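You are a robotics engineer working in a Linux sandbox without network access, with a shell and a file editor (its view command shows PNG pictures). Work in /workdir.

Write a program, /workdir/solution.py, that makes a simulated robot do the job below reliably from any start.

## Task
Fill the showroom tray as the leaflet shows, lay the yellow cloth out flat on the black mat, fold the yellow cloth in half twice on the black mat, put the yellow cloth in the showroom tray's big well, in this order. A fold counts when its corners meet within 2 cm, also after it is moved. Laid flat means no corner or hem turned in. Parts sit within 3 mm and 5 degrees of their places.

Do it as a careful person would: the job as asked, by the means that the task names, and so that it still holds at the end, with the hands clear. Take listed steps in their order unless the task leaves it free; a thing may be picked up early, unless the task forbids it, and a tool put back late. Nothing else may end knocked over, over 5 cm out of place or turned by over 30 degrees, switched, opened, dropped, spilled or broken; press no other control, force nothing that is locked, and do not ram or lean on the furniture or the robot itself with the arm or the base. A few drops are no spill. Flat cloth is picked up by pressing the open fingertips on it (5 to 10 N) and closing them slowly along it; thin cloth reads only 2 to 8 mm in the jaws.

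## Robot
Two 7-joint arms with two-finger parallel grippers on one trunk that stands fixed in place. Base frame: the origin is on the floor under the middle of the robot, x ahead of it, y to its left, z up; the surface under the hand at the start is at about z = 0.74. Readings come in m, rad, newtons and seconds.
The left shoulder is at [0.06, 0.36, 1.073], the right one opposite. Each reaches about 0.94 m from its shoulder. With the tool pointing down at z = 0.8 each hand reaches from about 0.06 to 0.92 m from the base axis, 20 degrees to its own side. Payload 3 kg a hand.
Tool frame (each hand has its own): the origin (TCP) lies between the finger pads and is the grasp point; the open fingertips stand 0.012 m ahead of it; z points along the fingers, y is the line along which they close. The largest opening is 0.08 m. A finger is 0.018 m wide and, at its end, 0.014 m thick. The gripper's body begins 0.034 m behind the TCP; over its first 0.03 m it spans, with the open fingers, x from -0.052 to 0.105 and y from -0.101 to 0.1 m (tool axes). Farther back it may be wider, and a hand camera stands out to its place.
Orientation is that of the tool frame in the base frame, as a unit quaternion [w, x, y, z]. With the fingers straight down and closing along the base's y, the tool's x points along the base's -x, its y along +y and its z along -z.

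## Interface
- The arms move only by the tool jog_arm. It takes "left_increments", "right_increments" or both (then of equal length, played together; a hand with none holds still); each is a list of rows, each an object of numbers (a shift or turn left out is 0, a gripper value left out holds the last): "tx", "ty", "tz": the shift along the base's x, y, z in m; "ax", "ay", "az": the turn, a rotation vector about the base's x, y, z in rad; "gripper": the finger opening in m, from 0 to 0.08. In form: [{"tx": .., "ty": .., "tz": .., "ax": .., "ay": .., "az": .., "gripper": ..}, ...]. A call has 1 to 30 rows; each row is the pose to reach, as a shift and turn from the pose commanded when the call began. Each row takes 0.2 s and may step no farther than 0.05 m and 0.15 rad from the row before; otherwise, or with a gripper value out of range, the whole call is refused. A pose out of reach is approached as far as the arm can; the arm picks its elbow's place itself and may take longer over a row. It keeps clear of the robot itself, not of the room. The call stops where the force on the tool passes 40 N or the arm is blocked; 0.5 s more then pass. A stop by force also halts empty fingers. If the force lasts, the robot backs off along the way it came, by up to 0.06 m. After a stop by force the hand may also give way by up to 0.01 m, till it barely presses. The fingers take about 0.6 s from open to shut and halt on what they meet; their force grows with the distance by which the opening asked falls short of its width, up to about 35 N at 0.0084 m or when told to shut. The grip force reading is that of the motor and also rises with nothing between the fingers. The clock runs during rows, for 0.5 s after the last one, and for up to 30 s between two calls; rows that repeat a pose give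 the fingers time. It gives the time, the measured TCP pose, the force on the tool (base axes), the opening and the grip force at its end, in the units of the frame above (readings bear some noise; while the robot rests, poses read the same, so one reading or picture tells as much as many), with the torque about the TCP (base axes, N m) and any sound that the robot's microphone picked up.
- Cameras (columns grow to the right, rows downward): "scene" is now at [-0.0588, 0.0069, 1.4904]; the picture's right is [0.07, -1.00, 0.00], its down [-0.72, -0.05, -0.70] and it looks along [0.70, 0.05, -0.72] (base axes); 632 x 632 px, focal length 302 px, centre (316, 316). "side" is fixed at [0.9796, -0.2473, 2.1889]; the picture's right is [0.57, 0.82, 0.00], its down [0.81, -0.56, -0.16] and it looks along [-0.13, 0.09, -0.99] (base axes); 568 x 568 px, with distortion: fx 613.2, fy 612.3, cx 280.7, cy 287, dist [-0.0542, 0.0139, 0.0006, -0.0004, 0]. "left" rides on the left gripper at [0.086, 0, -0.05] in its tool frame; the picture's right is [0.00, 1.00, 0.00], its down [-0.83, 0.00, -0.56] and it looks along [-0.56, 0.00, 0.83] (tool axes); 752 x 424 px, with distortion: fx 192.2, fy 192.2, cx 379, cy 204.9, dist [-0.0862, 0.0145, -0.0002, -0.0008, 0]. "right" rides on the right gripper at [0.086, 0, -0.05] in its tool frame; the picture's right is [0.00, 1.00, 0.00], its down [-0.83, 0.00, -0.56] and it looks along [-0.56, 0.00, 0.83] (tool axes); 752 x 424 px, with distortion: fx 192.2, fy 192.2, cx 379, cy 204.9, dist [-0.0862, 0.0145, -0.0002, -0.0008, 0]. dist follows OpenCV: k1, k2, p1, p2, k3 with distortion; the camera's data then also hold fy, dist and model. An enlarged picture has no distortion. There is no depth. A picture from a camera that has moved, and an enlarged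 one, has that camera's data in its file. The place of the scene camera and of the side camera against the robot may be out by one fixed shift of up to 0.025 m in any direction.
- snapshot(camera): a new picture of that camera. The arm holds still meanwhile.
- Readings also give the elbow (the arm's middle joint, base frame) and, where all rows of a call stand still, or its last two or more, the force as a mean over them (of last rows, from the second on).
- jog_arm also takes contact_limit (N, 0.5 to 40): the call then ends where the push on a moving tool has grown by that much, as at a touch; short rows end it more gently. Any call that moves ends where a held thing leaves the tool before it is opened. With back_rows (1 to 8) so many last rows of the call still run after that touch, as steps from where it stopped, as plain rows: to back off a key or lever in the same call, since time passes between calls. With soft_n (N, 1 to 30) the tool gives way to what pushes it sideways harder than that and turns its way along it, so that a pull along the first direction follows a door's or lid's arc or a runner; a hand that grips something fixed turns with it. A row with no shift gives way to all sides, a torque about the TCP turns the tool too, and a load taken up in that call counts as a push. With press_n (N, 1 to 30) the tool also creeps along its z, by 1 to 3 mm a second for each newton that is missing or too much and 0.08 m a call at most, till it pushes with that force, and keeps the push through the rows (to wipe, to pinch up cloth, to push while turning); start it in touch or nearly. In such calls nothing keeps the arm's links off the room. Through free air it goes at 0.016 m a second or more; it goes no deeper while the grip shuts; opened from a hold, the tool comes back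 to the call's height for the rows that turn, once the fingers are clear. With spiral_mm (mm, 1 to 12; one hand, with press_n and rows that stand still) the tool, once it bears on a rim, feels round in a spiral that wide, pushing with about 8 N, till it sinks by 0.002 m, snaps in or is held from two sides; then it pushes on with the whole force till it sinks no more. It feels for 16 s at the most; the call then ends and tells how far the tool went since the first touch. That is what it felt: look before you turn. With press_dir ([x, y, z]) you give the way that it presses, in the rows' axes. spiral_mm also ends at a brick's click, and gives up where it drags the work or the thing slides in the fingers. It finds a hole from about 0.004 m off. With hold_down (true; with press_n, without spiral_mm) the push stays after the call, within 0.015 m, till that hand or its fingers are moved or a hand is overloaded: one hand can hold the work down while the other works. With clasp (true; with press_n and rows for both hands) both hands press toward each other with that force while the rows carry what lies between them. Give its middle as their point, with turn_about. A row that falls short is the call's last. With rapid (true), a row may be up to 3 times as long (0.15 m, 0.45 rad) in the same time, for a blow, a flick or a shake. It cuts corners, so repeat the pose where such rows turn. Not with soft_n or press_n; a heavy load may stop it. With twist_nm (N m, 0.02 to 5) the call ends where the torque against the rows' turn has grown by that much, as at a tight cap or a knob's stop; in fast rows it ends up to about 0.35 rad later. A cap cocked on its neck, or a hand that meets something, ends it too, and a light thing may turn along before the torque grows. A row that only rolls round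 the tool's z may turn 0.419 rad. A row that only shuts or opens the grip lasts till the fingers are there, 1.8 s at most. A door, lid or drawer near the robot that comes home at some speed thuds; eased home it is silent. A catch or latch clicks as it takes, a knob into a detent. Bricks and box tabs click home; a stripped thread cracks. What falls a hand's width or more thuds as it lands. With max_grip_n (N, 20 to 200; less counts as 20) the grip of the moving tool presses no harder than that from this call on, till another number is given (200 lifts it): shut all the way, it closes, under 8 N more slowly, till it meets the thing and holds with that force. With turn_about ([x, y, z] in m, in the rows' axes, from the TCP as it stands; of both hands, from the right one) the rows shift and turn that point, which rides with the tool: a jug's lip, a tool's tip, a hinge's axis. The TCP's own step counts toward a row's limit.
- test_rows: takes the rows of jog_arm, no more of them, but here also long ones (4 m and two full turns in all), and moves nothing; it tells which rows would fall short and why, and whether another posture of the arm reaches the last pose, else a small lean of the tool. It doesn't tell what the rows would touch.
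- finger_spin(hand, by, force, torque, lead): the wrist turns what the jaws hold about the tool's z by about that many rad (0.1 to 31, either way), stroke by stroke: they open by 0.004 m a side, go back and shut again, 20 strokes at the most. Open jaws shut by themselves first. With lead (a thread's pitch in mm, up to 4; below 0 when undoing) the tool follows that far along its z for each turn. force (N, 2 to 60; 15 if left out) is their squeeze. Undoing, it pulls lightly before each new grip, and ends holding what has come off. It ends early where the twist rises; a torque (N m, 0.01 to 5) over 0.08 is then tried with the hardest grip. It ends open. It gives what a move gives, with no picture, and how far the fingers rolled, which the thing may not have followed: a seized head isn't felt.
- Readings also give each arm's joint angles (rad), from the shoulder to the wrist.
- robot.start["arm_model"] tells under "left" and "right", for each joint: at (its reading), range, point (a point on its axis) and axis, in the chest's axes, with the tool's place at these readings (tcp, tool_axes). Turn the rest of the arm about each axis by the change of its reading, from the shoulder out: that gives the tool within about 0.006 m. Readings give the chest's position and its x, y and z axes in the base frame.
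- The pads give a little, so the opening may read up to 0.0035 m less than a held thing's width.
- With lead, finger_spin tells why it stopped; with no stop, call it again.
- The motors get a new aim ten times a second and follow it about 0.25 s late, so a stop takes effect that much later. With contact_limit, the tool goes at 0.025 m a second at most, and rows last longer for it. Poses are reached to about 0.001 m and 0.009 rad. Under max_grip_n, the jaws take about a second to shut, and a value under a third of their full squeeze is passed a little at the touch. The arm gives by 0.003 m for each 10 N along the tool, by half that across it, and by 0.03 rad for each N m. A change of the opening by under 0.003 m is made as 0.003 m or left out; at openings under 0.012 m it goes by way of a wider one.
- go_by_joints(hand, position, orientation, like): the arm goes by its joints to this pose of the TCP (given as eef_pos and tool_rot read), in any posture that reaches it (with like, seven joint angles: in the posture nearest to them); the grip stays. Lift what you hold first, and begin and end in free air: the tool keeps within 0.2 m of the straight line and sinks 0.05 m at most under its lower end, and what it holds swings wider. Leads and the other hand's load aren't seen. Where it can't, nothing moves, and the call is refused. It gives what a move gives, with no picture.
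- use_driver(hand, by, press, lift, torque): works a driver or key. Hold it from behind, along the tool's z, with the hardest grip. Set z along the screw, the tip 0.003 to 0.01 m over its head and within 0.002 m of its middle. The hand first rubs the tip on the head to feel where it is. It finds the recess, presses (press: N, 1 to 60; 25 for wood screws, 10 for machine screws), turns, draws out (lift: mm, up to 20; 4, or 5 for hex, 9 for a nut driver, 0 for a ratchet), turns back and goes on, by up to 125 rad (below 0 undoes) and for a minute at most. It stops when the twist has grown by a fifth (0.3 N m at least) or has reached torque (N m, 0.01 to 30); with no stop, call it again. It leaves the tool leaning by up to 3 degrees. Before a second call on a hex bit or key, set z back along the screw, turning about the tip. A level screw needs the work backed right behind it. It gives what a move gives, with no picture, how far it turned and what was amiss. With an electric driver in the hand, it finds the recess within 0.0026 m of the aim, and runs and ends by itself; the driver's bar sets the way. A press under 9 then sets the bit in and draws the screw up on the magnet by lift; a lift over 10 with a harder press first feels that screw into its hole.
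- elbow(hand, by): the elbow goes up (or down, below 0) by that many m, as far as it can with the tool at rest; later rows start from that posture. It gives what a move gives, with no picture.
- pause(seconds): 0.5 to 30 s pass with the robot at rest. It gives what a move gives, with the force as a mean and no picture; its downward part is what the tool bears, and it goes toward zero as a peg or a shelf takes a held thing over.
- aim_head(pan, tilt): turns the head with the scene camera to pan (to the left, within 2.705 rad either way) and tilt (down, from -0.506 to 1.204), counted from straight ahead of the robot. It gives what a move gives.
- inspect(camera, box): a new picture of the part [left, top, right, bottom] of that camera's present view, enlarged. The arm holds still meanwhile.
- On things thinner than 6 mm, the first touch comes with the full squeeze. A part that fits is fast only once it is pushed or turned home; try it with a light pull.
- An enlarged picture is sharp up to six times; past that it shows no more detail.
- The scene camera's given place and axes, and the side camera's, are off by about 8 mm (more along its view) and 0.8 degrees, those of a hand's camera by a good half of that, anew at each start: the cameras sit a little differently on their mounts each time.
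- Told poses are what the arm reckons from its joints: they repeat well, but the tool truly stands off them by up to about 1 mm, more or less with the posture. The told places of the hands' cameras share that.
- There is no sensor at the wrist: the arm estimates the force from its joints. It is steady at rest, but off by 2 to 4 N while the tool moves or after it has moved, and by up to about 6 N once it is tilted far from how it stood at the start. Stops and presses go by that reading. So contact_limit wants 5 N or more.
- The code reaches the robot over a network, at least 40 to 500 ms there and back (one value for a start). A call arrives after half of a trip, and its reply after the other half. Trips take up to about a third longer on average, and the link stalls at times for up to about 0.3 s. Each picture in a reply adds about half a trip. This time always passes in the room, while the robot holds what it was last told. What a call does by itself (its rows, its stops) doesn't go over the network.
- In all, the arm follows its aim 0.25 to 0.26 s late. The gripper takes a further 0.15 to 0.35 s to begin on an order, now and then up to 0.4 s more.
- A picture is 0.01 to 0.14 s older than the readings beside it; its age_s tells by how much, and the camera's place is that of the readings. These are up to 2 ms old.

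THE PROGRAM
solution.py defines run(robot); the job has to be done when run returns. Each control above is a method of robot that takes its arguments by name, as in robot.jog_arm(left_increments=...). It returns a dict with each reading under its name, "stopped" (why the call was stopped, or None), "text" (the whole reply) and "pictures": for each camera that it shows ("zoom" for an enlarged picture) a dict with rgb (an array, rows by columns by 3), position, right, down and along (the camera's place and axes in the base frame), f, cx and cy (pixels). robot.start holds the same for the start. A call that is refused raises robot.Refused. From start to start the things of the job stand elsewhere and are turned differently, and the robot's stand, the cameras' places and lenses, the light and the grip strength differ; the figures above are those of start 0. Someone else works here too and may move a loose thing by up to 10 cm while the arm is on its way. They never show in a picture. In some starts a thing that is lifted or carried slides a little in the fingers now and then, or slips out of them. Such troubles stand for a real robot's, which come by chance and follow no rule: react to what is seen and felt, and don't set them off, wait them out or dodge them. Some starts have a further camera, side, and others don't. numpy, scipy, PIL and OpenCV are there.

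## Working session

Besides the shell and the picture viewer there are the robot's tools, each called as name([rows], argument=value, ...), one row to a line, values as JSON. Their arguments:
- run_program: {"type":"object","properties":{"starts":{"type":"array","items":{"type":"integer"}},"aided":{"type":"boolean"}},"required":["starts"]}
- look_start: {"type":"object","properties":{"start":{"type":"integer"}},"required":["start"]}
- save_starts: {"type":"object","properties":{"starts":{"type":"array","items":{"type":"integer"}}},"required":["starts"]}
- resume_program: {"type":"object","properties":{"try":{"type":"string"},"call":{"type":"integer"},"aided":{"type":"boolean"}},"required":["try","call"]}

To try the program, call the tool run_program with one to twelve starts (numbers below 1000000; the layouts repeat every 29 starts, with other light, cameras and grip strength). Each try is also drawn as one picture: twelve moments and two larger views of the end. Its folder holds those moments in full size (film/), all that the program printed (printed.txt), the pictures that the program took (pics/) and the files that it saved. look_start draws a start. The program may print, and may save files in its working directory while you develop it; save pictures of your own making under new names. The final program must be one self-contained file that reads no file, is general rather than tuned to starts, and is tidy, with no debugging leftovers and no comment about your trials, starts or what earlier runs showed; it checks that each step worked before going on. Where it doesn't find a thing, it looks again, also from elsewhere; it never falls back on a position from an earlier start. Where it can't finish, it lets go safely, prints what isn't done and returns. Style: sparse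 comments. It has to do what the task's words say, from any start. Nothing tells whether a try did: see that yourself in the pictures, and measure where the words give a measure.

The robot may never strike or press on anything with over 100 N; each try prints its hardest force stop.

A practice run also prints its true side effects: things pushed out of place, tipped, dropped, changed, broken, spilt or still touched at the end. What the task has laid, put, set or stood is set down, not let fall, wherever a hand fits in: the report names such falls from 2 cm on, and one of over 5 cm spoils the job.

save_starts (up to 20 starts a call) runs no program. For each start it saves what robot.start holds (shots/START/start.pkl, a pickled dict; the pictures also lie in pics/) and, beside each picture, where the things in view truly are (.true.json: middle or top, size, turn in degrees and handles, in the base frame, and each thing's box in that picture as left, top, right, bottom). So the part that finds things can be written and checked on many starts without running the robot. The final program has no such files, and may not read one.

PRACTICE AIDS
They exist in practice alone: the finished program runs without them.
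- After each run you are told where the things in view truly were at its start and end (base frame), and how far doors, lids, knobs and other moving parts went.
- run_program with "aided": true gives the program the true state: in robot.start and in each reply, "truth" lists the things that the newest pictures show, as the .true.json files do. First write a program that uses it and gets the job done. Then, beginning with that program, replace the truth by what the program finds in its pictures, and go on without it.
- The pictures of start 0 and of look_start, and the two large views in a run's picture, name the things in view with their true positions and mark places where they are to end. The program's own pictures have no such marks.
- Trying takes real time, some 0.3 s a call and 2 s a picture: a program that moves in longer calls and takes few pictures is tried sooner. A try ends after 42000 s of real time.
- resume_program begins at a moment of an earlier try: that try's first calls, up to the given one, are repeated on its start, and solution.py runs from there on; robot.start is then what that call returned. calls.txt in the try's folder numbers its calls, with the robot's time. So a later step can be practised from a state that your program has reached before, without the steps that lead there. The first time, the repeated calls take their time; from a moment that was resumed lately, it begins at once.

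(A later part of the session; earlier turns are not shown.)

```bash
cd /workdir && cat src/c_room.py dev/cl.py dev/c10.py
```

```text
# ---------------------------------------------------------------- what is where, and ways through it

STOCK = [(PACK, colour) for colour in ORDER] + [(WATCH, colour) for colour in ORDER] + \
    [(CHARGER, 'blue')] * 4 + [(BOTTLE, 'sky')]
LENS_PLACE = np.array([0.086, 0, -0.05])
LENS_AXIS = np.array([-0.56, 0, 0.83])
LEAFLET_END, WALL = 0.45, -0.32


def walls(centre, half, radius, height):
    points = skin((*half, 0), radius)
    return np.unique(points[rim_distance(points[:, :2], half, radius) > -0.001], axis=0) + at(centre, height)


TRAY_SKIN = np.concatenate([lattice(np.linspace(-0.087, 0.25, 21), np.linspace(-0.168, 0.088, 16), [0]),
                            walls((0, 0), (0.087, 0.089), 0, 0.02), walls(RINGS[4], (0.017, 0.017), 0.017, 0.013),
                            *(walls(slot, (0.014, 0.022), 0, 0.013) for slot in SLOTS.values())])

# low and high corners of the boxes that make up one half of the hand, in its own frame
BODY = np.array([[[-0.052, 0, -0.126], [0.034, 0.101, -0.034]], [[0, 0, -0.086], [0.105, 0.028, -0.034]],
                 [[-0.058, 0, -0.24], [0.058, 0.058, -0.105]]])
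FINGER = np.array([[[-0.009, 0, -0.002], [0.009, 0.015, TIP]], [[-0.0105, 0, -0.016], [0.0105, 0.02, -0.002]],
                   [[-0.0105, 0, -0.034], [0.0105, 0.028, -0.016]]])
BODY_CORNERS = np.concatenate([lattice(box[:, 0], box[1, 1] * np.array([-1, 1]), box[:, 2]) for box in BODY])


def box_gap(points, low, high):
    gaps = [np.maximum(low[k] - points[..., k], points[..., k] - high[k]) for k in range(3)]
    return np.maximum(np.maximum(gaps[0], gaps[1]), gaps[2])


class Room:
    def __init__(self, rig):
        self.rig = rig
        self.table = 0.74
        self.tray = self.leaflet = self.mat = None
        self.parts = []

    # -- free space

    def off_mat(self, xy):
        return rim_distance((xy - self.mat.pos[:2]) @ self.mat.rot[:2, :2], MAT.half, 0)

    def off_tray(self, xy):
        return rim_distance((xy - self.tray.pos[:2]) @ self.tray.rot[:2, :2] - PLATE_MIDDLE, PLATE_HALF, 0)

    def floor(self, xy):
        return self.table + TRAY_FLOOR * (self.off_tray(xy) < 0)

    def clearance(self, points):
        """How far these points keep from the table, and from the leaflet and the wall by the tray."""
        gap = points[..., 2] - self.table - 0.002
        if self.leaflet:
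            foot, normal = self.leaflet
            side = points[..., 1] - foot[1]
            gap = np.min([gap, np.maximum((points - foot) @ normal, side - LEAFLET_END), side - WALL], axis=0)
        return gap

    def gaps(self, arm, poses, opening, parts, load=None):
        """For each pose, how far the hand and its load keep from each of the parts, and (None) from the rest."""
        poses = np.asarray(poses, float).reshape(-1, 6)
        rots, wrist = tool_rot(poses[:, 3:]), arm.wrist(poses)
        corners = poses[:, None, :3] + BODY_CORNERS @ rots.transpose(0, 2, 1)
        rest = np.minimum(self.clearance(corners).min(1), self.clearance(wrist) - 0.07) - 0.005
        skins = {part: part.world(part.kind.skin) for part in parts}
        skins[None] = self.tray.world(TRAY_SKIN) if self.tray else np.zeros((1, 3))
        low, high = poses[:, :3].min(0) - [0.25, 0.25, 0.12], poses[:, :3].max(0) + 0.25
        gaps = {}
        for owner, points in skins.items():
            points = points[((points > low) & (points < high)).all(1)]
            local = ((points - poses[:, None, :3]) @ rots).astype(np.float32)
            gap = np.linalg.norm(points[::4] - wrist[:, None], axis=-1).min(1, initial=1) - 0.07
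            if load:
                gap = np.minimum(gap, box_gap((local - load.pos) @ load.rot, -load.kind.half, load.kind.half).min(1, initial=1))
            local[..., 1] = np.abs(local[..., 1])
            for box in np.r_[BODY, FINGER + [0, opening / 2, 0]].astype(np.float32):
                wide = 0.003 * bool(owner and owner.kind.tall and box[0, 2] < -0.05)
                gap = np.minimum(gap, box_gap(local, *box).min(1, initial=1) - wide)
            gaps[owner] = gap
        gaps[None] = np.minimum(gaps[None], rest)
        return gaps

    def gap(self, arm, poses, opening, parts=None, load=None):
        apart = np.linalg.norm(np.reshape(poses, (-1, 6))[:, :2] - self.rig.other(arm).pos[:2], axis=1) - 0.24
        return np.min([apart, *self.gaps(arm, poses, opening, self.parts if parts is None else parts, load).values()], axis=0)

    def route(self, arm, start, end, heights, *shape):
        """Stops from over the start to over the end, at the first of these heights that has a free way."""
        vias = lattice(np.arange(0.55, 0.9, 0.05), (start[1] + end[1]) / 2 + np.arange(-0.25, 0.26, 0.05), [0])[:, :2]
        detour = np.linalg.norm(vias - start[:2], axis=1) + np.linalg.norm(vias - end[:2], axis=1)
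        for z in heights:
            a, b = level(start, z), level(end, z)
            ways = [[a, b]]
            for via in vias[np.argsort(detour)][:25]:
                ways += [[a, np.r_[via, z, (a[3:] + b[3:]) / 2], b], [a, np.r_[via, a[2:]], np.r_[via, b[2:]], b]]
            needed = min(0.008, self.gap(arm, [a, b], *shape).min() - 0.001)
            spare = min(0.008, arm.slack([a, b]).min() - 0.002)
            if needed < 0.001:
                continue
            for way in ways:
                poses = np.concatenate([np.linspace(p, q, 1 + row_count(q - p, 0.05)) for p, q in zip(way, way[1:])])
                if arm.slack(poses).min() >= spare and all(self.gap(arm, some, *shape).min() >= needed
                                                           for some in (poses[::5], poses)):
                    return way
        return None

    def travel(self, arm, end, opening=None):
        """Take the empty hand over everything to this pose."""
        self.untwist(arm)
        z = max(min(arm.pos[2], end[2]), self.table + 0.11)
        way = self.route(arm, arm.pose, end, (z, z + 0.05, z + 0.1), opening or arm.opening)
        if way is None:
            return False
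        if arm.pos[2] < way[0][2] - 0.002:
            if not arm.go(way[0]):
                return False
        return arm.go(*way[1:-1], *([way[-1]] if end[2] < way[-1][2] - 0.002 else []), end, opening=opening)

    def untwist(self, arm):
        """Bring a shoulder or wrist that has wound itself up back into the plain posture."""
        joints = arm.read('joint angles')
        if abs(joints[2]) > 1.2 or abs(joints[4]) > 1.6 or arm.angles[1] > 1:
            high = level(arm.pose, max(arm.pos[2], self.table + 0.24))
            arm.go(high)
            high[:2], high[4:] = arm.shoulder[:2] + 0.62 * along(arm.azimuth(high)), 0
            try:
                arm.settle(high)
            except self.rig.robot.Refused:
                pass

    def berth(self, arm):
        return np.array([0.6, 0.55 if arm.side > 0 else self.tray.pos[1] - 0.06, self.table + 0.24])

    def park(self, arm):
        end = np.r_[self.berth(arm), 0, 0, 0]
        end[3] = arm.azimuth(end) + arm.side * np.clip(arm.side * (arm.angles[0] - arm.azimuth(arm.pos)), 0, 4.5)
        if norm(arm.pos - end[:3]) > 0.02:
            self.travel(arm, end)

    # -- looking

    def aim(self, arm, target, eyes, opening=None, yaws=np.arange(24) * math.pi / 12):
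        """Put the hand's camera at the first of these places from which it can face the target."""
        for eye in eyes:
            angles = lattice(yaws, (0, 0.2, 0.4, 0.6, 0.75), [0])
            rots = tool_rot(angles)
            poses = arm.unwrap(np.c_[eye - rots @ LENS_PLACE, angles])
            off = np.arccos(np.clip(rots @ LENS_AXIS @ unit(target - eye), -1, 1))
            good = (off < 0.3) & (arm.slack(poses) > 0.012) & (poses[:, 2] > self.table + 0.1) & \
                (self.gap(arm, poses, 0.08) > 0.008)
            cost = np.where(good, off + 0.15 * np.abs(poses[:, 3] - arm.angles[0]), np.inf)
            if good.any() and self.travel(arm, poses[np.argmin(cost)], opening):
                return True
        return False

    def look_down(self, arm, spot, half, height=0.3):
        target = at(spot, self.table)
        back = at(unit(arm.shoulder[:2] - target[:2]), 0)
        if self.aim(arm, target, [target + height * UP + back * d for d in (0, 0.05, 0.1, 0.18, 0.26)], opening=0.08):
            return [arm.camera.zoom(cube(target, [half, half, 0]))]
        return []

    def find_tray(self):
        """Find the tray, and from several sides of it the right camera's mount error."""
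        rig, arm = self.rig, self.rig.right
        balance(rig.head.whole or rig.head.snap())
        self.park(rig.left)
        for spot in ((0.74, -0.33), (0.72, -0.15), (0.6, -0.4), (0.7, 0.05)):
            self.aim(arm, at(spot, self.table), [at(spot, self.table + 0.32) - [0.1, 0, 0]])
            balance(arm.camera.snap())
            self.tray = find_tray(arm.camera.whole, self.table, tray_kind(FLOORS.values()))
            if self.tray:
                break
        else:
            raise Trouble('the tray was not found')
        self.tray.pos[2] = self.table + TRAY_FLOOR
        self.leaflet = self.tray.world([0.255, 0, 0]), self.tray.rot @ [-0.9, 0, 0.44]
        views = [arm.camera.whole]
        self.tray.pos[2] = self.touch(arm, self.tray.world([0, -0.02, 0]), self.tray.yaw - math.pi / 2)
        self.table = self.tray.pos[2] - TRAY_FLOOR
        row = self.tray.world(at((POCKETS['red'] + POCKETS['green']) / 2, 0))
        for turn, out in ((0, 0.03), (-1, 0.12), (-2, 0.12), (-2, -0.01), (-3, 0.1)):
            yaw = self.tray.yaw + turn * math.pi / 2
            eye = row + at(out * along(yaw), 0.18)
            if self.aim(arm, row, [eye - [back, 0, 0] for back in (0, 0.02, 0.05)], yaws=yaw + np.array([0, -0.3, 0.3])):
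                views.append(arm.camera.zoom(self.tray.world(np.concatenate([e[0] for e in FLOORS.values()])) +
                                             cube([0, 0, 0], 0.012)[:, None]))
        fit([self.tray], views, cameras=[arm.camera], reaches=(0.012, 0.012, 0.008, 0.005, 0.003, 0.002, 0.001, 0.001))
        if self.tray.support < 0.7:
            raise Trouble('the tray could not be measured')

    def follow_tray(self, riders):
        """Measure the tray again; if it has slid, the riders go along with it."""
        arm, old = self.rig.right, copy.copy(self.tray)
        covered = {part.colour for part in self.parts if part.kind is WATCH and self.off_tray(part.pos[:2]) < 0}
        seen = copy.copy(old)
        seen.kind = tray_kind([PLATE] + [FLOORS[colour] for colour in ORDER if colour not in covered])
        views = self.look_down(arm, old.world(at(PLATE_MIDDLE, 0))[:2], 0.18)
        fit([seen], views, self.parts, reaches=(0.012, 0.008, 0.005, 0.003, 0.002, 0.001))
        if seen.support < 0.5:
            seen = find_tray(arm.camera.snap(), self.table, seen.kind)
            if seen is None:
                raise Trouble('the tray was lost from sight')
            seen.pos[2] = old.pos[2]
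            fit([seen], views, reaches=(0.005, 0.003, 0.002, 0.001))
        note('tray', seen, old)
        if np.linalg.norm(seen.world(PLATE[0]) - old.world(PLATE[0]), axis=1).max() > 0.0015:
            for thing in [self.tray, *riders]:
                thing.pos, thing.rot = seen.world((thing.pos - old.pos) @ old.rot), seen.rot @ old.rot.T @ thing.rot

    def touch(self, arm, spot, yaw):
        """The height of the surface at this spot, by feel."""
        pose = arm.unwrap(np.r_[spot + (TIP + 0.035) * UP, yaw, 0, 0])
        self.travel(arm, pose, 0.04)
        arm.go(raised(pose, -0.027), speed=0.025, contact_limit=6)
        for _ in range(3):
            before = arm.pos[2]
            arm.grip(0.04, rows=6, press_n=6)
            if before - arm.pos[2] < 0.002:
                break
        height = arm.pos[2] - TIP
        arm.go(raised(pose, 0.05), opening=0.08)
        return height

    def find_leaflet(self):
        arm, views = self.rig.right, []
        for side in (-0.1, 0.02, -0.04, 0.1):
            if self.aim(arm, self.tray.world([0.1, side, 0]), [self.tray.world([0.1, side, 0.28])],
                        yaws=self.tray.yaw + np.array([-1.3, 1.3])):
                views.append(arm.camera.snap())
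            found = len(views) > 1 and find_leaflet(views[-2:], self.tray, self.table)
            if found:
                self.leaflet = found
                return

    def survey(self, wanted, near=()):
        """Find the wanted parts afresh: near these places, then beside the tray, then all over the table."""
        origin = self.tray.pos[:2]
        rounds = [[xy + side for xy in near for side in ((0.04, 0.03), (-0.04, -0.03))],
                  origin + [(0.17, 0.17), (0.15, 0.32), (0.05, 0.34), (-0.05, 0.33), (-0.03, 0.17)],
                  origin + [(0.07, 0.2), (0, 0), (0.17, -0.02), (0.07, -0.12), (0, 0.46), (0.18, 0.44), (0.1, 0.6)]]
        wanted, views, spots = list(wanted), [], []
        for stops in rounds:
            for spot in stops:
                views += self.look_over(spot)
                spots.append(spot)
            for kind, colour in dict.fromkeys(wanted * bool(views)):
                box = np.min(spots, axis=0) - 0.13, np.max(spots, axis=0) + 0.13
                for part in find_parts(kind, colour, views, self.floor, box, self.parts, wanted.count((kind, colour))):
                    if part.fallen or part.support < 0.55 or \
                            sum(view.sees(view.project(part.world(kind.skin))).all() for view in views) < 1 + kind.tall:
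                        views += self.look_over(part.pos[:2] + [0.02, 0]) + self.look_over(part.pos[:2] - [0.03, 0.03])
                        box = part.pos[:2] - 0.03, part.pos[:2] + 0.03
                        part = next(iter(find_parts(kind, colour, views[-2:], self.floor, box, self.parts)), None)
                    if part:
                        if part.fallen and kind is PACK:
                            label_up(views, part)
                        self.parts.append(part)
                        wanted.remove((kind, colour))
            if not wanted:
                break
        for part in self.parts:
            seen = copy.copy(part)
            fit([seen], views, [other for other in self.parts if other is not part], reaches=(0.003, 0.002, 0.001))
            if seen.support > 0.5 and not part.placed:
                part.pos, part.rot = seen.pos, seen.rot
        return wanted

    def look_over(self, spot):
        """A view from above, by the right hand where it gets there."""
        for arm in self.rig.arms[::-1]:
            if norm(spot - arm.shoulder[:2]) < 0.93:
                self.park(self.rig.other(arm))
                views = self.look_down(arm, spot, 0.11)
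                if views:
                    return views
        return []

    def calibrate(self):
        """Find the mount errors of the head's and the left hand's cameras from the parts."""
        rig = self.rig
        middle = np.mean([part.pos for part in self.parts], axis=0)
        self.park(rig.right)
        calibrate(rig.head, [rig.head.zoom([part.pos + cube([0, 0, 0], 0.04) for part in self.parts])],
                  self.parts, self.floor)
        views = []
        target = at(middle[:2] + [-0.02, 0.06], self.table)
        for offset in ((-0.1, 0.1, 0.24), (0.02, 0.2, 0.22), (0, 0.04, 0.26)):
            back = at(unit(rig.left.shoulder[:2] - target[:2]), 0)
            if self.aim(rig.left, target, [target + offset + back * d for d in (0, 0.04, 0.08, 0.14)]):
                if not views:
                    balance(rig.left.camera.snap())
                views.append(rig.left.camera.zoom(cube(target, [0.12, 0.12, 0])))
        if views:
            calibrate(rig.left.camera, views, self.parts, self.floor)
        self.park(rig.left)

    def find_mat(self):
        rig, area = self.rig, self.tray.world([0.1, 0.57, -TRAY_FLOOR])
        self.mat = find_mat([rig.head.zoom(cube(area, [0.3, 0.35, 0]))], self.tray, self.table)
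        if self.mat is None and self.look_down(rig.left, area[:2], 0.3):
            self.mat = find_mat([rig.left.camera.snap()], self.tray, self.table)
        if self.mat is None:
            raise Trouble('the mat was not found')

def tilted(pose, by):
    return np.r_[pose[:3], tool_angles(rot_vec([0, -by, 0]) @ tool_rot(pose[3:]), pose[3])]
def near_tip(o, xy): return min(o.tips, key=lambda t: norm(t.pos - xy))
def close(tag, H, c):
    v = H.rig.head.zoom(cube(at(c, 0.76), [0.05, 0.16, 0.02])); im = v.rgb[..., ::-1].copy()
    cv2.putText(im, tag, (5, 30), 0, 1.0, (0, 0, 255), 2); SHOTS.append(im); sheet()
def two(H, P, Q, kind, way, yc=0.03, release='press'):
    rig, room = H.rig, H.room; L, R = rig.arms; line = unit(P.pos - Q.pos); body = perp(line) * np.sign(perp(line) @ (P.inward + Q.inward))
    if kind == 'bis': w = 0.055; poses = {a: H.pose(a, t.pos + 0.02 * t.inward, perp(t.inward)) for a, t in ((L, P), (R, Q))}
    if kind == 'edge': w = 0.04; poses = {a: H.pose(a, t.pos - 0.012 * a.side * line + 0.012 * body, body) for a, t in ((L, P), (R, Q))}
    if kind == 'small': w = 0.028; poses = {a: H.pose(a, t.pos - 0.011 * a.side * line + 0.008 * body, body) for a, t in ((L, P), (R, Q))}
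    if kind == 'tip': w = 0.034; poses = {a: H.pose(a, t.pos + 0.011 * t.inward, perp(t.inward)) for a, t in ((L, P), (R, Q))}
    print(kind, *poses.values())
    rig.go({a: [level(p, 0.88)] for a, p in poses.items()}, opening=w)
    print('pinch', H.pinch(poses, w), L.width, R.width)
    d = norm(L.pos - R.pos); turn = wrap(QUARTER - heading(L.pos - R.pos)); yaws = {a: a.angles[0] + turn for a in rig.arms}
    ends = lambda x, d, z, t=0: {a: [tilted(np.r_[x, yc + a.side * d / 2, z, yaws[a], 0, 0], t)] for a in rig.arms}
    rig.go({a: [level(a.pose, 0.88)] for a in rig.arms})
    rig.go(ends(0.68, d - 0.01, 1.05))
    rig.go(ends(0.68, 0.37, 1.05), speed=0.025, contact_limit=5); d = norm(L.pos - R.pos); print('taut', d, L.read('ft_force'), R.read('ft_force'))
    shot('taut', room); d -= 0.012
    if way < 0:
        rig.go(ends(0.87, d, 1.04, 0.55)); rig.go(ends(0.61, d, 0.80), speed=0.15); rig.go(ends(0.56, d, 0.785), speed=0.1); rig.go(ends(0.57, d, 0.76), speed=0.06)
    else:
        rig.go(ends(0.51, d, 1.04)); rig.go(ends(0.76, d, 0.80), speed=0.15); rig.go(ends(0.805, d, 0.785), speed=0.1); rig.go(ends(0.795, d, 0.76), speed=0.06)
    if way < 0: close('down', H, L.pos[:2] / 2 + R.pos[:2] / 2)
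    if release == 'press': H.unpinch(rig.arms, w)
    else:
        rig.jog({a: [{'gripper': g} for g in (0.012, 0.02, 0.03, 0.04, 0.04)] for a in rig.arms}); rig.go({a: [raised(a.pose, 0.02), raised(a.pose, 0.1)] for a in rig.arms}, speed=0.1)
    H.where = np.array([0.68, yc])
    o = H.look(); top('after ' + kind + ' ' + release, o); print(SPY[0].t, np.round(SPY[0].own() * 1000).astype(int).tolist(), SPY[0].cloth['lies_open']); return o

def stroke(H, lines, force=4, w=0.0):
    rig = H.rig; ends = {a: H.pose(a, np.array(q), perp(np.subtract(q, p))) for a, (p, q) in lines.items()}
    starts = {a: ends[a] + np.r_[np.subtract(p, q), 0, 0, 0, 0] for a, (p, q) in lines.items()}
    rig.go({a: [level(p, 0.86)] for a, p in starts.items()}, opening=w)
    rig.go({a: [raised(p, 0.004)] for a, p in starts.items()}, speed=0.12)
    H.press(lines, [w] * 4, force)
    rig.go({a: [level(ends[a], a.pos[2])] for a in lines}, speed=0.05, press_n=force, press_dir=[0, 0, -1])
    for a in lines: say('stroke', a)
    rig.go({a: [raised(a.pose, 0.1)] for a in lines})
def both(tag, H):
    o = H.look(); top(tag, o); print(SPY[0].t, tag, np.round(SPY[0].own() * 1000).astype(int).tolist(), SPY[0].cloth['lies_open'], SPY[0].cloth['top_z']); return o
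def peek(tag, H, arm, p, az, half=0.04, up=0.13, out=0.16):
    p = at(p, 0.75)
    if H.room.aim(arm, p, [p + at(out * along(az), up + k) for k in (0, 0.03, 0.06)], 0.08):
        v = arm.camera.zoom(cube(p, [half, half, 0.01])); im = v.rgb[..., ::-1]
        px = v.project(cube(p, [half, half, 0.01])); c = px.mean(0); r = int(np.ptp(px, axis=0).max() / 2 * 0.8)
        im = cv2.resize(cv2.getRectSubPix(np.ascontiguousarray(im), (2 * r, 2 * r), tuple(map(float, c))), (380, 380), interpolation=cv2.INTER_CUBIC)
        cv2.putText(im, tag, (5, 22), 0, 0.7, (0, 0, 255), 2); SHOTS.append(im); sheet()
    else: print('no peek', tag)
def own(tag): print(SPY[0].t, tag, np.round(SPY[0].own() * 1000).astype(int).tolist(), SPY[0].cloth['lies_open'], SPY[0].cloth['top_z'])
def iron(H, arm, start, out, roll=0.025, force=8, span=0.08):
    start = np.array(start); p = H.pose(arm, start + 0.04 * unit(out), out); p[:2] -= 0.04 * unit(out)
    y = tool_rot(p[3:])[:, 1]; s = np.sign(y[:2] @ out); q = p.copy(); q[5] = roll
    if tool_rot(q[3:])[2, 1] * s < 0: q[5] = -roll
    H.room.travel(arm, level(q, 0.82), 0.0); arm.go(raised(q, 0.004), speed=0.1); H.press([arm], [0] * 4, force)
    d = unit(out); arm.opening = span
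    H.rig.jog({arm: [{'gripper': float(g), 'tx': float(d[0] * g / 2), 'ty': float(d[1] * g / 2)} for g in np.r_[np.linspace(0.012, span, 10), span, span]]}, press_n=force, press_dir=[0, 0, -1])
    say('iron', arm); arm.go(raised(arm.pose, 0.08))
def drag(H, arm, start, by, force=8, w=0.0):
    start = np.array(start); p = H.pose(arm, start, perp(by)); H.room.travel(arm, level(p, 0.82), w); arm.go(raised(p, 0.005), speed=0.1); H.press([arm], [w] * 4, force)
    arm.go(arm.pose + np.r_[by, 0, 0, 0, 0], speed=0.04, press_n=force, press_dir=[0, 0, -1]); arm.go(raised(arm.pose, 0.06))
    arm.camera.zoom(cube(arm.pos, 0.05)); own('drag')
def pitched(arm, spot, yaw, pitch, rise, H):
    ahead = 0.006 * pitch * np.cos(pitch) - TIP * np.sin(pitch)
    return np.r_[spot + ahead * along(yaw), H.surface + 0.0015 + 0.009 * abs(np.sin(pitch)) + TIP * np.cos(pitch) + rise, yaw, pitch, 0]
def side(H, P, Q, way, yc=0.03, w=0.05):
    rig, room = H.rig, H.room; L, R = rig.arms; line = unit(P - Q); body = perp(line) * np.sign(perp(line) @ (H.where - P))
    poses = {a: H.pose(a, t - 0.02 * a.side * line + 0.012 * body, line) for a, t in ((L, P), (R, Q))}
    rig.go({a: [level(p, 0.88)] for a, p in poses.items()}, opening=w)
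    print('side pinch', H.pinch(poses, w), L.width, R.width, L.angles, R.angles)
    d = norm(L.pos - R.pos); turn = wrap(QUARTER - heading(L.pos - R.pos)); yaws = {a: a.angles[0] + turn for a in rig.arms}
    ends = lambda x, d, rise, t=0: {a: [pitched(a, np.array([x, yc + a.side * d / 2]), yaws[a], t * np.sign(math.cos(yaws[a])), rise, H)] for a in rig.arms}
    rig.go({a: [level(a.pose, 0.88)] for a in rig.arms})
    rig.go(ends(0.68, d - 0.01, 0.29, 0.5 * way))
    rig.go(ends(0.68, 0.3, 0.29, 0.5 * way), speed=0.025, contact_limit=5); d = norm(L.pos - R.pos); print('taut', d, L.read('ft_force'), R.read('ft_force'))
    shot('taut', room); d -= 0.01
    if way < 0:
        rig.go(ends(0.87, d, 0.28, 0.6)); rig.go(ends(0.63, d, 0.03, 0.0), speed=0.15); rig.go(ends(0.59, d, 0.008), speed=0.1); rig.go(ends(0.57, d, 0.002), speed=0.06)
    else:
        rig.go(ends(0.51, d, 0.28, 0.5)); rig.go(ends(0.76, d, 0.03, 0.4), speed=0.15); rig.go(ends(0.80, d, 0.008, 0.3), speed=0.1); rig.go(ends(0.82, d, 0.002, 0.3), speed=0.06)
    H.press(rig.arms, [0, 0, 0], 6)
    rig.jog({a: [{'gripper': float(g), 'ty': a.side * float(g) / 2 * 0.8} for g in (0.012, 0.02, 0.028, 0.036, 0.044, 0.052, 0.06, 0.06)] for a in rig.arms}, press_n=6, press_dir=[0, 0, -1])
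    rig.go({a: [raised(a.pose, 0.02), raised(a.pose, 0.1)] for a in rig.arms}, speed=0.1)
    H.where = np.array([0.69, yc])
    return both('side %d' % way, H)

def edge_round(H, P, Q, body, w=0.04, yc=0.05, xe=0.6, stretch=True):
    rig, room = H.rig, H.room; L, R = rig.arms; line = unit(P - Q); d = norm(P - Q)
    pit = -0.3 if d < 0.2 else 0.0
    poses = {a: a.unwrap(pitched(a, t, heading(line * a.side), pit, 0, H)) for a, t in ((L, P), (R, Q))}
    print('slack', [a.slack(p) for a, p in poses.items()], d)
    rig.go({a: [level(p, 0.88) + np.r_[line * a.side * 0.04, 0, 0, 0, 0]] for a, p in poses.items()}, opening=w)
    print('pinch', H.pinch(poses, w), L.width, R.width, L.pos, R.pos)
    d = norm(L.pos - R.pos)
    ends = lambda x, d, z, t=0: {a: [tilted(np.r_[x, yc + a.side * d / 2, z, a.side * QUARTER, 0, 0], t)] for a in rig.arms}
    rig.go({a: [level(a.pose, 0.88)] for a in rig.arms})
    rig.go(ends(0.7, d - 0.003, 1.05))
    if stretch: rig.go(ends(0.7, 0.3, 1.05), speed=0.025, contact_limit=5); d = norm(L.pos - R.pos) - 0.006; print('taut', d, L.read('ft_force'), R.read('ft_force'))
    shot('taut', room); d -= 0.002
    rig.go(ends(0.88, d, 1.02, 0.6)); rig.go(ends(xe + 0.05, d, 0.79, 0.2), speed=0.15); rig.go(ends(xe, d, 0.772), speed=0.08); rig.go(ends(xe - 0.003, d, 0.758), speed=0.05)
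    close('down', H, np.array([xe, yc]))
    H.press(rig.arms, [0, 0, 0], 6)
    rig.jog({a: [{'gripper': float(g), 'tx': -float(g) / 2} for g in (0.012, 0.02, 0.028, 0.036, w + 0.004, w + 0.004)] + [{'tx': -w / 2 - k} for k in (0.007, 0.012, 0.017)] for a in rig.arms}, press_n=6, press_dir=[0, 0, -1])
    rig.go({a: [raised(a.pose, 0.02), raised(a.pose, 0.1)] for a in rig.arms}, speed=0.1)
    H.where = np.array([xe + 0.1, yc])
    return both('edge', H)
def is_true(t): return np.linalg.norm(SPY[0].own()[:, :2] - t.pos, axis=1).min() < 0.012

def gaps4():
    c = SPY[0].own(); return np.round([norm(c[i] - c[j]) * 1000 for i, j in ((0, 1), (1, 2), (2, 3), (3, 0), (0, 2), (1, 3))])
def rect(o):
    b = cv2.boxPoints(cv2.minAreaRect((o.points * 1000).astype(np.float32))).astype(float) / 1000; c = b.mean(0)
    u, v = b[1] - b[0], b[2] - b[1]
    if abs(u[0]) < abs(v[0]): u, v = v, u
    return c, u * np.sign(u[0]), v * np.sign(v[1])
def fold1(H, o, xe, yc, w=0.04):
    rig = H.rig; L, R = rig.arms; c, u, v = rect(o); print('rect', c, u, v)
    poses = {a: H.pose(a, c + a.side * (v / 2 - 0.012 * unit(v)), u) for a in rig.arms}
    rig.go({a: [level(p, 0.88)] for a, p in poses.items()}, opening=w)
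    print('pinch', H.pinch(poses, w), L.width, R.width)
    d = norm(L.pos - R.pos); turn = wrap(QUARTER - heading(L.pos - R.pos)); yaws = {a: a.angles[0] + turn for a in rig.arms}
    ends = lambda x, z, t=0: {a: [tilted(np.r_[x, yc + a.side * d / 2, z, yaws[a], 0, 0], t)] for a in rig.arms}
    rig.go({a: [level(a.pose, 0.9)] for a in rig.arms}, speed=0.12); shot('mid', H.room); print(gaps4())
    rig.go(ends(xe + 0.18, 0.9, 0.3), speed=0.15); rig.go(ends(xe + 0.04, 0.775, 0.3), speed=0.1); rig.go(ends(xe, 0.762, 0.3), speed=0.06)
    rig.jog({a: [{'gripper': g} for g in (0.012, 0.02, 0.025, 0.025)] for a in rig.arms})
    rig.go({a: [raised(a.pose, 0.02), raised(a.pose, 0.1)] for a in rig.arms}, speed=0.1)
    H.where = np.array([xe + 0.06, yc]); o = both('fold1', H); print(gaps4()); return o
def fold2(H, o, w=0.05):
    rig = H.rig; L, R = rig.arms; c, u, v = rect(o); print('rect', c, u, v)
    p = H.pose(L, c, v); H.room.travel(L, level(p, 0.85), w)
    print('pinch', H.pinch({L: raised(p, 0.002)}, w), L.width)
    L.go(level(L.pose, 0.9), speed=0.12); shot('mid', H.room); print(gaps4())
    d = at(unit(v), 0); q = lambda s, z: np.r_[at(c, z) + s * d, p[3:]]
    L.go(q(0.05, 0.9), speed=0.15); L.go(q(-0.09, 0.778), speed=0.1); L.go(q(-0.125, 0.763), speed=0.06)
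    rig.jog({L: [{'gripper': g} for g in (0.012, 0.02, 0.025, 0.025)]}); L.go(raised(L.pose, 0.02), raised(L.pose, 0.1), speed=0.1)
    H.where = c - 0.06 * unit(v); o = both('fold2', H); print(gaps4()); return o

def job(robot):
    room = resumed(robot, 75); rig = room.rig; L, R = rig.arms; H = Hands(room); H.where = np.array([0.68, 0.05])
    o = H.look()
    P, Q = near_tip(o, [0.812, 0.157]).pos, near_tip(o, [0.559, 0.149]).pos; line = unit(P - Q); body = -perp(line)
    o = edge_round(H, P - 0.011 * line + 0.034 * body, Q + 0.011 * line + 0.034 * body, None, xe=0.63, yc=0.15, stretch=False); print(gaps4())
    o = fold1(H, o, 0.6, 0.17); peek('fold', H, L, (0.67, 0.3), 1.7, 0.08)
    o = fold2(H, o); peek('fold', H, L, H.where, 1.7, 0.08); peek('fold', H, L, H.where, 3.0, 0.08)
def run(robot): guarded(robot, job)
```

```bash
cd /workdir && cat src/d_tray.py
```

```text
# ---------------------------------------------------------------- filling the tray

PITCHES = np.array([0, 0.2, 0.35, 0.5, 0.65, 0.8])
IN_HAND = np.array([0.003, 0.0003, 0.003, 0.005, 0.01, 0.005])
FEELERS = 0.001 * np.array([(0, 0), (2.2, 0), (-2.2, 0), (0, 1.8), (0, -1.8), (4.4, 0), (-4.4, 0)])


def turns_of(kind):
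    return np.arange(24) * math.pi / 12 if kind.round else np.arange(4) * math.pi / 2


def span(kind, turn):
    """Width between the jaws when the hand is turned by this against the thing."""
    core = kind.half[:2] - kind.radius
    return 0.019 if kind is BOTTLE else round(2 * (kind.radius + core @ np.abs(along(turn))[::-1]), 4)


def hold_poses(arm, kind, pos, yaw):
    """Hand poses for an upright thing, by turn and pitch; low things are held clear of the pockets' rims."""
    turn, pitch = np.meshgrid(turns_of(kind), PITCHES, indexing='ij')
    if kind.tall:
        ahead, rise = 0 * pitch, kind.half[2] - (0.012 if kind is PACK else 0.007) + 0 * pitch
    else:
        ahead = 0.006 * pitch * np.cos(pitch) - TIP * np.sin(pitch)
        rise = kind.rim + 0.0008 - kind.half[2] + 0.009 * np.sin(pitch) + TIP * np.cos(pitch)
    yaw = yaw + turn
    return arm.unwrap(np.stack([pos[0] + ahead * np.cos(yaw), pos[1] + ahead * np.sin(yaw), pos[2] + rise,
                                yaw, pitch, 0 * yaw], -1))


def mismatch(part, goal):
    """Distance and turn of a part against its place."""
    period = {PACK: math.pi, WATCH: 2 * math.pi}.get(part.kind, 1e-9)
    return norm(part.pos - goal.pos), abs(wrap(part.yaw - goal.yaw, period))


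def failures(failed, arm, poses):
    """How often this arm has already failed at about these poses."""
    return sum(np.linalg.norm((poses - pose) * [1, 1, 1, 0.03, 0.03, 0], axis=-1) < 0.012
               for other, pose in failed if other is arm)


class Holds:
    """The ways in which a hand may hold a part at one place: their merits, and the loose parts in their way."""

    def __init__(self, room, arm, part, place, skew, margin, failed):
        self.arm, self.part, self.place, self.skew = arm, part, place, skew
        self.poses = poses = hold_poses(arm, part.kind, place.pos, place.yaw + skew)
        self.openings = np.array([span(part.kind, turn + skew) + margin for turn in turns_of(part.kind)])
        gaps = {}
        for opening in set(self.openings):
            rows = self.openings == opening
            for owner, gap in room.gaps(arm, poses[rows], opening, [p for p in room.parts if p is not part]).items():
                gaps.setdefault(owner, np.zeros(poses.shape[:2]))[rows] = gap.reshape(-1, len(PITCHES))
        slack = np.minimum(arm.slack(poses), arm.slack(raised(poses, 0.09)))
        slack[np.linalg.norm(poses[..., :2] - room.berth(room.rig.other(arm))[:2], axis=-1) < 0.26] = -1
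        blocked = np.array([gap <= 0.002 for gap in gaps.values()])
        loose = np.array([owner is not None and not owner.placed for owner in gaps])
        nearest = np.where(blocked, 0.008, list(gaps.values())).min(0, initial=0.008)
        merit = nearest + 0.3 * np.minimum(slack, 0.03) - 0.006 * PITCHES
        merit -= 0.4 * failures(failed, arm, poses)
        self.merit = np.where((slack > 0.004) & ~blocked[~loose].any(0), merit, -np.inf)
        self.owners, self.blocked = [owner for owner, free in zip(gaps, loose) if free], np.moveaxis(blocked[loose], 0, -1)

    def ways(self, put=None):
        """The best hold for each set of blockers, best first; with put, holds that serve at both places."""
        merit, blocked = self.merit[:, None], self.blocked[:, None]
        if put:
            index = np.arange(len(merit))
            alike = (index[:, None] - index) % {PACK: 2, WATCH: 4}.get(self.part.kind, 1) == 0
            swing = np.abs(self.poses[:, None, :, 3] - put.poses[..., 3])
            merit = np.where(alike[..., None], merit + put.merit - 0.001 * swing, -np.inf)
            blocked = blocked | put.blocked
        merit, ways = merit - blocked.sum(-1), {}
        for i, j, p in zip(*np.unravel_index(np.argsort(-merit, axis=None)[:np.isfinite(merit).sum()], merit.shape)):
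            crowd = tuple(itertools.compress(self.owners, blocked[i, j, p]))
            if crowd not in ways:
                hands = [(self.arm, holds.poses[k, p], holds.openings[k]) for holds, k in ((self, i), (put, j)) if holds]
                width = span(self.part.kind, turns_of(self.part.kind)[i])
                ways[crowd] = Move(merit[i, j, p], crowd, hands, self.arm, self.part, width, self.skew, put and put.place)
            if not crowd:
                break
        return list(ways.values())

    def free(self, put=None):
        return next((move for move in self.ways(put) if not move.crowd), None)


Move = collections.namedtuple('Move', 'merit crowd hands arm part width skew goal')


class Filler:
    def __init__(self, room):
        self.room, self.rig = room, room.rig
        tray = room.tray

        def place(kind, colour, xy):
            return Thing(kind, colour, tray.world(at(xy, kind.half[2])), tray.yaw - math.pi / 2)

        self.steps = [[place(CHARGER, 'blue', ring) for ring in RINGS[:4]],
                      [place(WATCH, colour, POCKETS[colour]) for colour in ORDER],
                      [place(PACK, colour, SLOTS[colour]) for colour in ORDER],
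                      [place(BOTTLE, 'sky', RINGS[4])]]
        self.yard = cv2.convexHull(np.array([part.pos[:2] for part in room.parts], np.float32))
        self.failed, self.checked = [], None

    # -- planning

    def final(self, place):
        return any(place in step for step in self.steps)

    def holds(self, arm, part, place=None, skew=0):
        return Holds(self.room, arm, part, place or part, skew, 0.006 if self.final(place) else 0.011, self.failed)

    def grips(self, part):
        """The holds of both hands; askew to the part's sides only where no square one reaches it."""
        for size in (0, 0.2, 0.4, 0.6) * (not part.fallen):
            found = [self.holds(arm, part, skew=skew) for arm in self.rig.arms[::-1] for skew in {size, -size}]
            found = [holds for holds in found if np.isfinite(holds.merit).any()]
            if found or part.kind.round:
                return found
        return []

    def spots(self, part):
        """Free places, the best first: the big well for tall parts, else roomy ones on the table."""
        room, height = self.room, part.kind.half[2]
        low, high = self.yard.min((0, 1)), self.yard.max((0, 1))
        spots = [at(xy, room.table + height) for xy in
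                 itertools.product(np.arange(low[0], high[0], 0.02), np.arange(low[1], high[1], 0.02))
                 if cv2.pointPolygonTest(self.yard, tuple(map(float, xy)), True) > 0.01 and room.off_mat(xy) > 0.005]
        spots += list(room.tray.world(lattice((-0.055, 0), (-0.055, 0, 0.055), [height])))
        others = [other for other in room.parts if other is not part]

        def merit(spot):
            far = [(norm((other.pos - spot)[:2]), other) for other in others]
            if min(d for d, _ in far) < 0.048 or norm(spot - part.pos) < 0.005:
                return -1
            clash = [d for d, other in far if not other.placed and other.kind.tall != part.kind.tall]
            return min(clash + [0.14]) + 0.3 * min(0.08, *(d for d, _ in far)) - 0.03 * norm(spot - part.pos) + \
                0.2 * (part.kind.tall and self.in_well(spot))

        return sorted((spot for spot in spots if merit(spot) > 0), key=merit, reverse=True)

    def in_well(self, pos):
        return np.abs((pos - self.room.tray.pos) @ self.room.tray.rot)[:2].max() < 0.085

    def aside(self, part, put=None, spared=()):
        """A move to a free spot, clear of the spared hand poses, from which the right hand gets the part (to put)."""
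        right = self.rig.right
        yaws = [0.0] if part.kind.round else np.arange(0, math.pi * (1 + (part.kind is WATCH)), math.pi / 6)
        for take in self.grips(part):
            moves, tried = [], set()
            for rank, spot in enumerate(self.spots(part) if take.free() else []):
                for place in (Thing(part.kind, part.colour, spot, yaw) for yaw in yaws):
                    if any(self.room.gaps(hand, pose, opening, [place])[place][0] < 0.006
                           for hand, pose, opening in spared):
                        continue
                    move = take.free(self.holds(take.arm, part, place, take.skew))
                    then = move and next(iter(self.holds(right, part, place).ways(put)), None)
                    if then and not (put and then.crowd):
                        moves.append(move._replace(merit=move.merit + max(then.merit, -0.01) - 0.0002 * rank))
                        tried.add(rank)
                if len(tried) >= (1 if self.in_well(spot) else 5):
                    break
            if moves:
                return max(moves, key=lambda move: move.merit)
        return None

    def clear(self, move, spared=(), depth=0):
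        """A move that takes away one of the parts that block this one."""
        spared = [*spared, *move.hands]
        found = next(filter(None, (self.aside(blocker, spared=spared) for blocker in move.crowd)), None)
        if found or depth > 1:
            return found
        ways = [way for blocker in move.crowd for take in self.grips(blocker) for way in take.ways()
                if way.crowd and move.part not in way.crowd]
        ways = sorted(ways, key=lambda way: -way.merit)[:3]
        return next(filter(None, (self.clear(way, spared, depth + 1) for way in ways)), None)

    def raising(self, part):
        """A move that stands a fallen part up; else one that lays it handier, or clears the way to it."""
        room, kind, top = self.room, part.kind, part.rot[:, 2]
        width = span(kind, QUARTER * (abs(part.rot[2, 0]) < 0.7))
        grip = at(part.pos + top * (kind.half[2] - 0.01), max(part.pos[2], room.floor(part.pos[:2]) + 0.017))
        others, spots, blocked = [other for other in room.parts if other is not part], self.spots(part), []
        holds = [(0, -0.35, QUARTER), (0, -0.2, QUARTER)] + [(flip, p, 0) for p in (0, 0.3, 0.55) for flip in (math.pi, 0)]
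        for (flip, pitch, rise), arm in itertools.product(holds, self.rig.arms[::-1]):
            start, opening = arm.unwrap(np.r_[grip, heading(top) + flip, pitch, 0]), width + 0.011
            gaps = room.gaps(arm, start, opening, others)
            crowd = tuple(other for other in others if gaps[other][0] < 0.002)
            if min(arm.slack([start, raised(start, 0.09)])) < 0.004 or gaps[None][0] < 0.001 or \
                    failures(self.failed, arm, start) > 1:
                continue
            move = Move(0, crowd, [(arm, start, opening)], arm, part, width, 0, None)
            blocked += [move] * bool(crowd)
            for spot, turn in itertools.product(spots * (not crowd), (0, 0.5, -0.3, 1.0)):
                yaw = arm.azimuth(spot) + arm.side * turn + (0 if rise else math.pi - flip)
                swing = tool_rot([yaw, pitch + rise, 0]) @ tool_rot(start[3:]).T
                goal = Thing(kind, part.colour, spot).rest(swing @ part.rot, room.floor(spot[:2]))
                end = arm.unwrap(np.r_[goal.pos + swing @ (grip - part.pos), yaw, pitch + rise, 0])
                roomy = rise or not self.in_well(spot) and all(norm(other.pos - spot) > 0.075 for other in others)
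                if roomy and arm.slack(end) > 0.03 and not failures(self.failed, arm, end) and \
                        room.gap(arm, end, opening, others)[0] > 0.003:
                    move = move._replace(hands=[move.hands[0], (arm, end, opening)], goal=goal)
                    if self.carriage(move, start):
                        return move
        return next(filter(None, map(self.clear, blocked)), None)

    def plan(self, goals):
        right, options = self.rig.right, []
        for part in self.room.parts:
            goal = next((goal for goal in goals if (goal.kind, goal.colour) == (part.kind, part.colour)), None)
            if goal and not part.placed and not part.fallen and (part.button_known or part.kind is not WATCH):
                put = self.holds(right, part, goal)
                options += [(way.merit, way, None) for way in self.holds(right, part).ways(put)]
                options += [(way.merit - 1.1 - 0.3 * (way.arm is not right), way, put) for take in self.grips(part)
                            for way in take.ways()]
                options += [(way.merit - 3, way, None) for way in put.ways() if way.crowd]
        for _, way, put in sorted(options, key=lambda option: -option[0])[:25]:
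            move = self.clear(way) if way.crowd else self.aside(way.part, put) if put else way
            if move:
                return move
        moves = (self.aside(part) for part in self.room.parts
                 if part.kind.tall and not part.placed and not self.in_well(part.pos))
        return next((move for move in moves if move and self.in_well(move.goal.pos)), None)

    # -- looking

    def close_view(self, arm, part):
        return arm.camera.zoom(part.world(cube([0, 0, 0], part.kind.half + 0.012)))

    def read_button(self, watch):
        """Turn the watch head's frame so that its button is on the +x side."""
        room, arm = self.room, self.rig.right
        room.park(self.rig.left)
        sights = sorted(((side, swing) for side in (0, math.pi) for swing in (0, 0.5, -0.5)),
                        key=lambda s: abs(s[1]) + 0.5 * math.cos(watch.yaw + sum(s) - arm.azimuth(watch.pos)))
        for side, swing in sights:
            eye = watch.pos + at(0.15 * along(watch.yaw + side + swing), 0.17)
            line = np.linspace(watch.pos, eye, 40)[:20]
            if any(box_gap((line - part.pos) @ part.rot, -part.kind.half, part.kind.half).min() < 0.01
                   for part in room.parts if part.kind.tall):
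                continue
            if not room.aim(arm, watch.pos, [eye]):
                continue
            view, seen = self.close_view(arm, watch), copy.copy(watch)
            others = [part for part in room.parts if part is not watch]
            fit([seen], [view], others, reaches=(0.005, 0.003, 0.002, 0.001, 0.001))
            if seen.support < 0.4:
                return False
            side = button_side(view, seen, others)
            if side:
                watch.rot, watch.button_known = seen.rot @ rot_z(math.pi * (side < 0)), True
                return True
        return True

    def strays(self, arm):
        """The loose parts that the hand's camera should show, but that are no longer where they were."""
        room, view, gone = self.room, arm.camera.snap(), []
        for part in room.parts:
            others = [other for other in room.parts if other is not part]
            pixels = view.project(part.world(part.kind.skin))
            if part.placed or norm(part.pos - view.eye) > 0.3 or not view.sees(pixels, 5).all() or \
                    sample(hidden_mask(view, part, others), pixels).mean() > 0.25:
                continue
            for close in (False, True):
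                seen = copy.copy(part)
                fit([seen], [self.close_view(arm, part) if close else view], others, reaches=(0.004, 0.002, 0.001))
                if seen.support > 0.2 and norm(seen.pos - part.pos) < 0.006:
                    break
            else:
                gone.append(part)
        return gone

    def refind(self, parts):
        room = self.room
        room.parts = [part for part in room.parts if part not in parts]
        missing = room.survey([(part.kind, part.colour) for part in parts], [part.pos[:2] for part in parts])
        if missing:
            raise Trouble('not found: ' + ', '.join(str(Thing(kind, colour, UP)) for kind, colour in missing))

    # -- moving

    def carriage(self, move, start):
        """The lowest free way for the part, held at this pose, to its goal."""
        room, part, load = self.room, move.part, copy.copy(move.part)
        rot = tool_rot(start[3:])
        load.pos, load.rot = (part.pos - start[:3]) @ rot, rot.T @ part.rot
        _, end, opening = move.hands[1]
        heights = room.table + end[2] - room.floor(move.goal.pos[:2]) + np.array([0.02, 0.028, 0.037, 0.048, 0.07, 0.1])
        return room.route(move.arm, start, end, heights, opening, [other for other in room.parts if other is not part], load)

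    def take(self, move):
        """Grip the part; tell the way to its goal if that worked."""
        room, arm, part = self.room, move.arm, move.part
        _, pose, opening = move.hands[0]
        way = self.carriage(move, pose)
        if not way or not room.travel(arm, level(pose, room.table + 0.105), opening):
            note('no way', bool(way))
            self.failed += [(arm, pose), (arm, move.hands[1][1])][:2 - bool(way)]
            return None
        gone = [] if self.checked is part else self.strays(arm)
        before, others = copy.copy(part), [other for other in room.parts if other is not part]
        fit([part], [self.close_view(arm, part)], others, reaches=(0.006, 0.004, 0.002, 0.001, 0.001))
        self.checked = part if gone else None
        if part.support < 0.35 or gone:
            note('gone', *gone, part.support)
            self.refind(set(gone) | ({part} if part.support < 0.35 else set()))
            return None
        turn = part.rot @ before.rot.T
        if norm(part.pos - before.pos) > 0.003 or abs(heading(turn[:, 0])) > 0.1:
            note('moved', part.pos - before.pos)
            return None
        pose = np.r_[part.pos + turn @ (pose[:3] - before.pos), pose[3] + heading(turn[:, 0]), pose[4:]]
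        if arm.go(level(pose, arm.pos[2] - 0.004), pose, speed=0.05, contact_limit=8):
            arm.grip(0.0, rows=1, max_grip_n=25)
            if move.width - 0.005 < arm.width < opening - 0.008:
                return [level(pose, way[0][2]), *way[1:]]
            note('bad grip', arm.width)
        self.let_go(arm, opening)
        self.failed.append((arm, pose))
        self.refind([part])
        return None

    def let_go(self, arm, opening):
        arm.grip(opening, rows=3)
        for _ in range(3):
            if arm.go(raised(arm.pose, 0.02), level(arm.pose, max(self.room.table + 0.115, arm.pos[2] + 0.03)), speed=0.12):
                break

    def lower(self, arm, part, goal):
        """Bring the held part down into its place; tell how often it met a rim first, or None if it stays on it."""
        seen, pose = copy.copy(part), arm.pose
        fit([seen], [self.close_view(arm, part)], play=IN_HAND, frame=arm.rot,
            reaches=(0.008, 0.006, 0.004, 0.002, 0.001, 0.001))
        note('in hand', part, seen, arm)
        slide = (seen.pos - part.pos) * (seen.support > 0.35)
        slide = slide * ramp(np.array([norm(slide[:2])] * 2 + [abs(slide[2])]), 0.0012, 0.0025)
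        offset = (part.pos + slide - arm.pos) @ arm.rot * [1, 0, 1]
        for misses, feeler in enumerate(FEELERS if self.final(goal) else FEELERS[:1]):
            pose[:3] = goal.pos - tool_rot(pose[3:]) @ offset + rot_z(pose[3]) @ at(feeler, 0)
            above = raised(pose, part.kind.rim + 0.003)
            if misses:
                arm.go(level(arm.pose, max(arm.pos[2] + 0.002, above[2])), speed=0.03)
            if arm.go(level(pose, max(arm.pos[2] - 0.003, above[2])), above, speed=0.05, contact_limit=8):
                arm.go(pose, speed=0.012, contact_limit=6)
            note('lowered', part, arm.pos - pose[:3], arm.read('ft_force'))
            if arm.lost or arm.pos[2] - pose[2] < 0.55 * part.kind.rim or not self.final(goal):
                return misses
        return None

    def carry(self, arm, part, way):
        """Take the held part along this way; tell whether it got there."""
        width, offset, turn = arm.width, (part.pos - arm.pos) @ arm.rot, arm.rot.T @ part.rot
        arrived = arm.go(way[0], speed=0.05) and arm.go(*way[1:], speed=0.06 if part.kind.tall else 0.11)
        part.pos, part.rot, part.sunk = arm.pos + arm.rot @ offset, arm.rot @ turn, 0.0
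        if not arrived and not arm.lost and arm.width > width - 0.005:
            arm.go(raised(arm.pose, self.room.table + part.kind.half[2] - part.pos[2]), speed=0.03, contact_limit=7)
        return arrived and arm.width > width - 0.005

    def follow_tray(self, measured=None):
        riders = [part for part in self.room.parts if part is not measured and self.room.off_tray(part.pos[:2]) < 0]
        self.room.follow_tray(riders + [goal for step in self.steps for goal in step])

    def make(self, move):
        room, arm, part, goal = self.room, move.arm, move.part, move.goal
        way = self.take(move)
        if not way:
            return
        origin, opening, misses = copy.copy(part), max(arm.width + 0.008, move.hands[1][2]), None
        for place, stops in ((goal, way), (origin, way[::-1])):
            if not self.carry(arm, part, stops):
                note('carry failed', part, arm.width, self.rig.last['stopped'])
                self.failed += [(arm, move.hands[1][1])] * (not arm.lost)
                self.let_go(arm, move.hands[0][2])
                self.refind([part])
                return
            before = arm.pos
            misses = self.lower(arm, part, place)
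            if misses is not None:
                break
            part.pos = part.pos + arm.pos - before
        self.let_go(arm, opening)
        part.pos, part.rot = place.pos.copy(), place.rot @ rot_z(move.skew / 2)
        part.sunk = (room.tray.pos[2] + part.kind.rim + 0.001) * self.final(place)
        fit([part], [self.close_view(arm, part)], room.parts, reaches=(0.006, 0.005, 0.003, 0.002, 0.001, 0.001))
        note('set down', part, place, mismatch(part, place))
        if self.final(goal) and (misses or mismatch(part, goal)[0] > 0.002):
            self.follow_tray(part)
        off, turned = mismatch(part, goal)
        if part.support < 0.3:
            self.refind([part])
        elif self.final(goal) and off < 0.0027 and turned < 0.075:
            part.placed = goal

    def unseated(self):
        """The placed parts that a look from above no longer shows in their places."""
        room, gone = self.room, []
        self.follow_tray()
        views = [view for spot in ((0.17, -0.04), (0, -0.12))
                 for view in room.look_down(self.rig.right, room.tray.world(at(spot, 0))[:2], 0.14, 0.26)]
        for part in room.parts:
            seen = copy.copy(part)
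            fit([seen], views, [other for other in room.parts if other is not part], reaches=(0.004, 0.002, 0.001))
            note('check', seen, part.placed)
            if seen.support < 0.25 or mismatch(seen, part.placed)[0] > 0.004:
                gone.append(part)
        return gone

    def next_move(self, goals):
        fallen = [part for part in self.room.parts if part.fallen]
        if fallen:
            move = next(filter(None, map(self.raising, fallen)), None) or self.plan(goals)
        elif goals[0].kind is WATCH:
            watches = [part for part in self.room.parts if part.kind is WATCH and not part.placed]
            if not any(watch.button_known for watch in watches):
                lost = [watch for watch in watches if not self.read_button(watch)]
                if lost:
                    return self.refind(lost)
            move = self.plan(goals) or self.aside(watches[0])
        else:
            move = self.plan(goals)
        if move is None:
            raise Trouble(f'no way to get at the {goals[0]}')
        return move

    def fill(self):
        for _ in range(40):
            filled = [part.placed for part in self.room.parts]
            goals = next(filter(None, ([goal for goal in step if goal not in filled] for step in self.steps)), None)
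            if not goals:
                gone = self.unseated()
                if not gone:
                    return
                self.refind(gone)
                continue
            move = self.next_move(goals)
            if move:
                self.room.park(self.rig.other(move.arm))
                note('move', move)
                self.make(move)
        raise Trouble('the tray is not filled')
```

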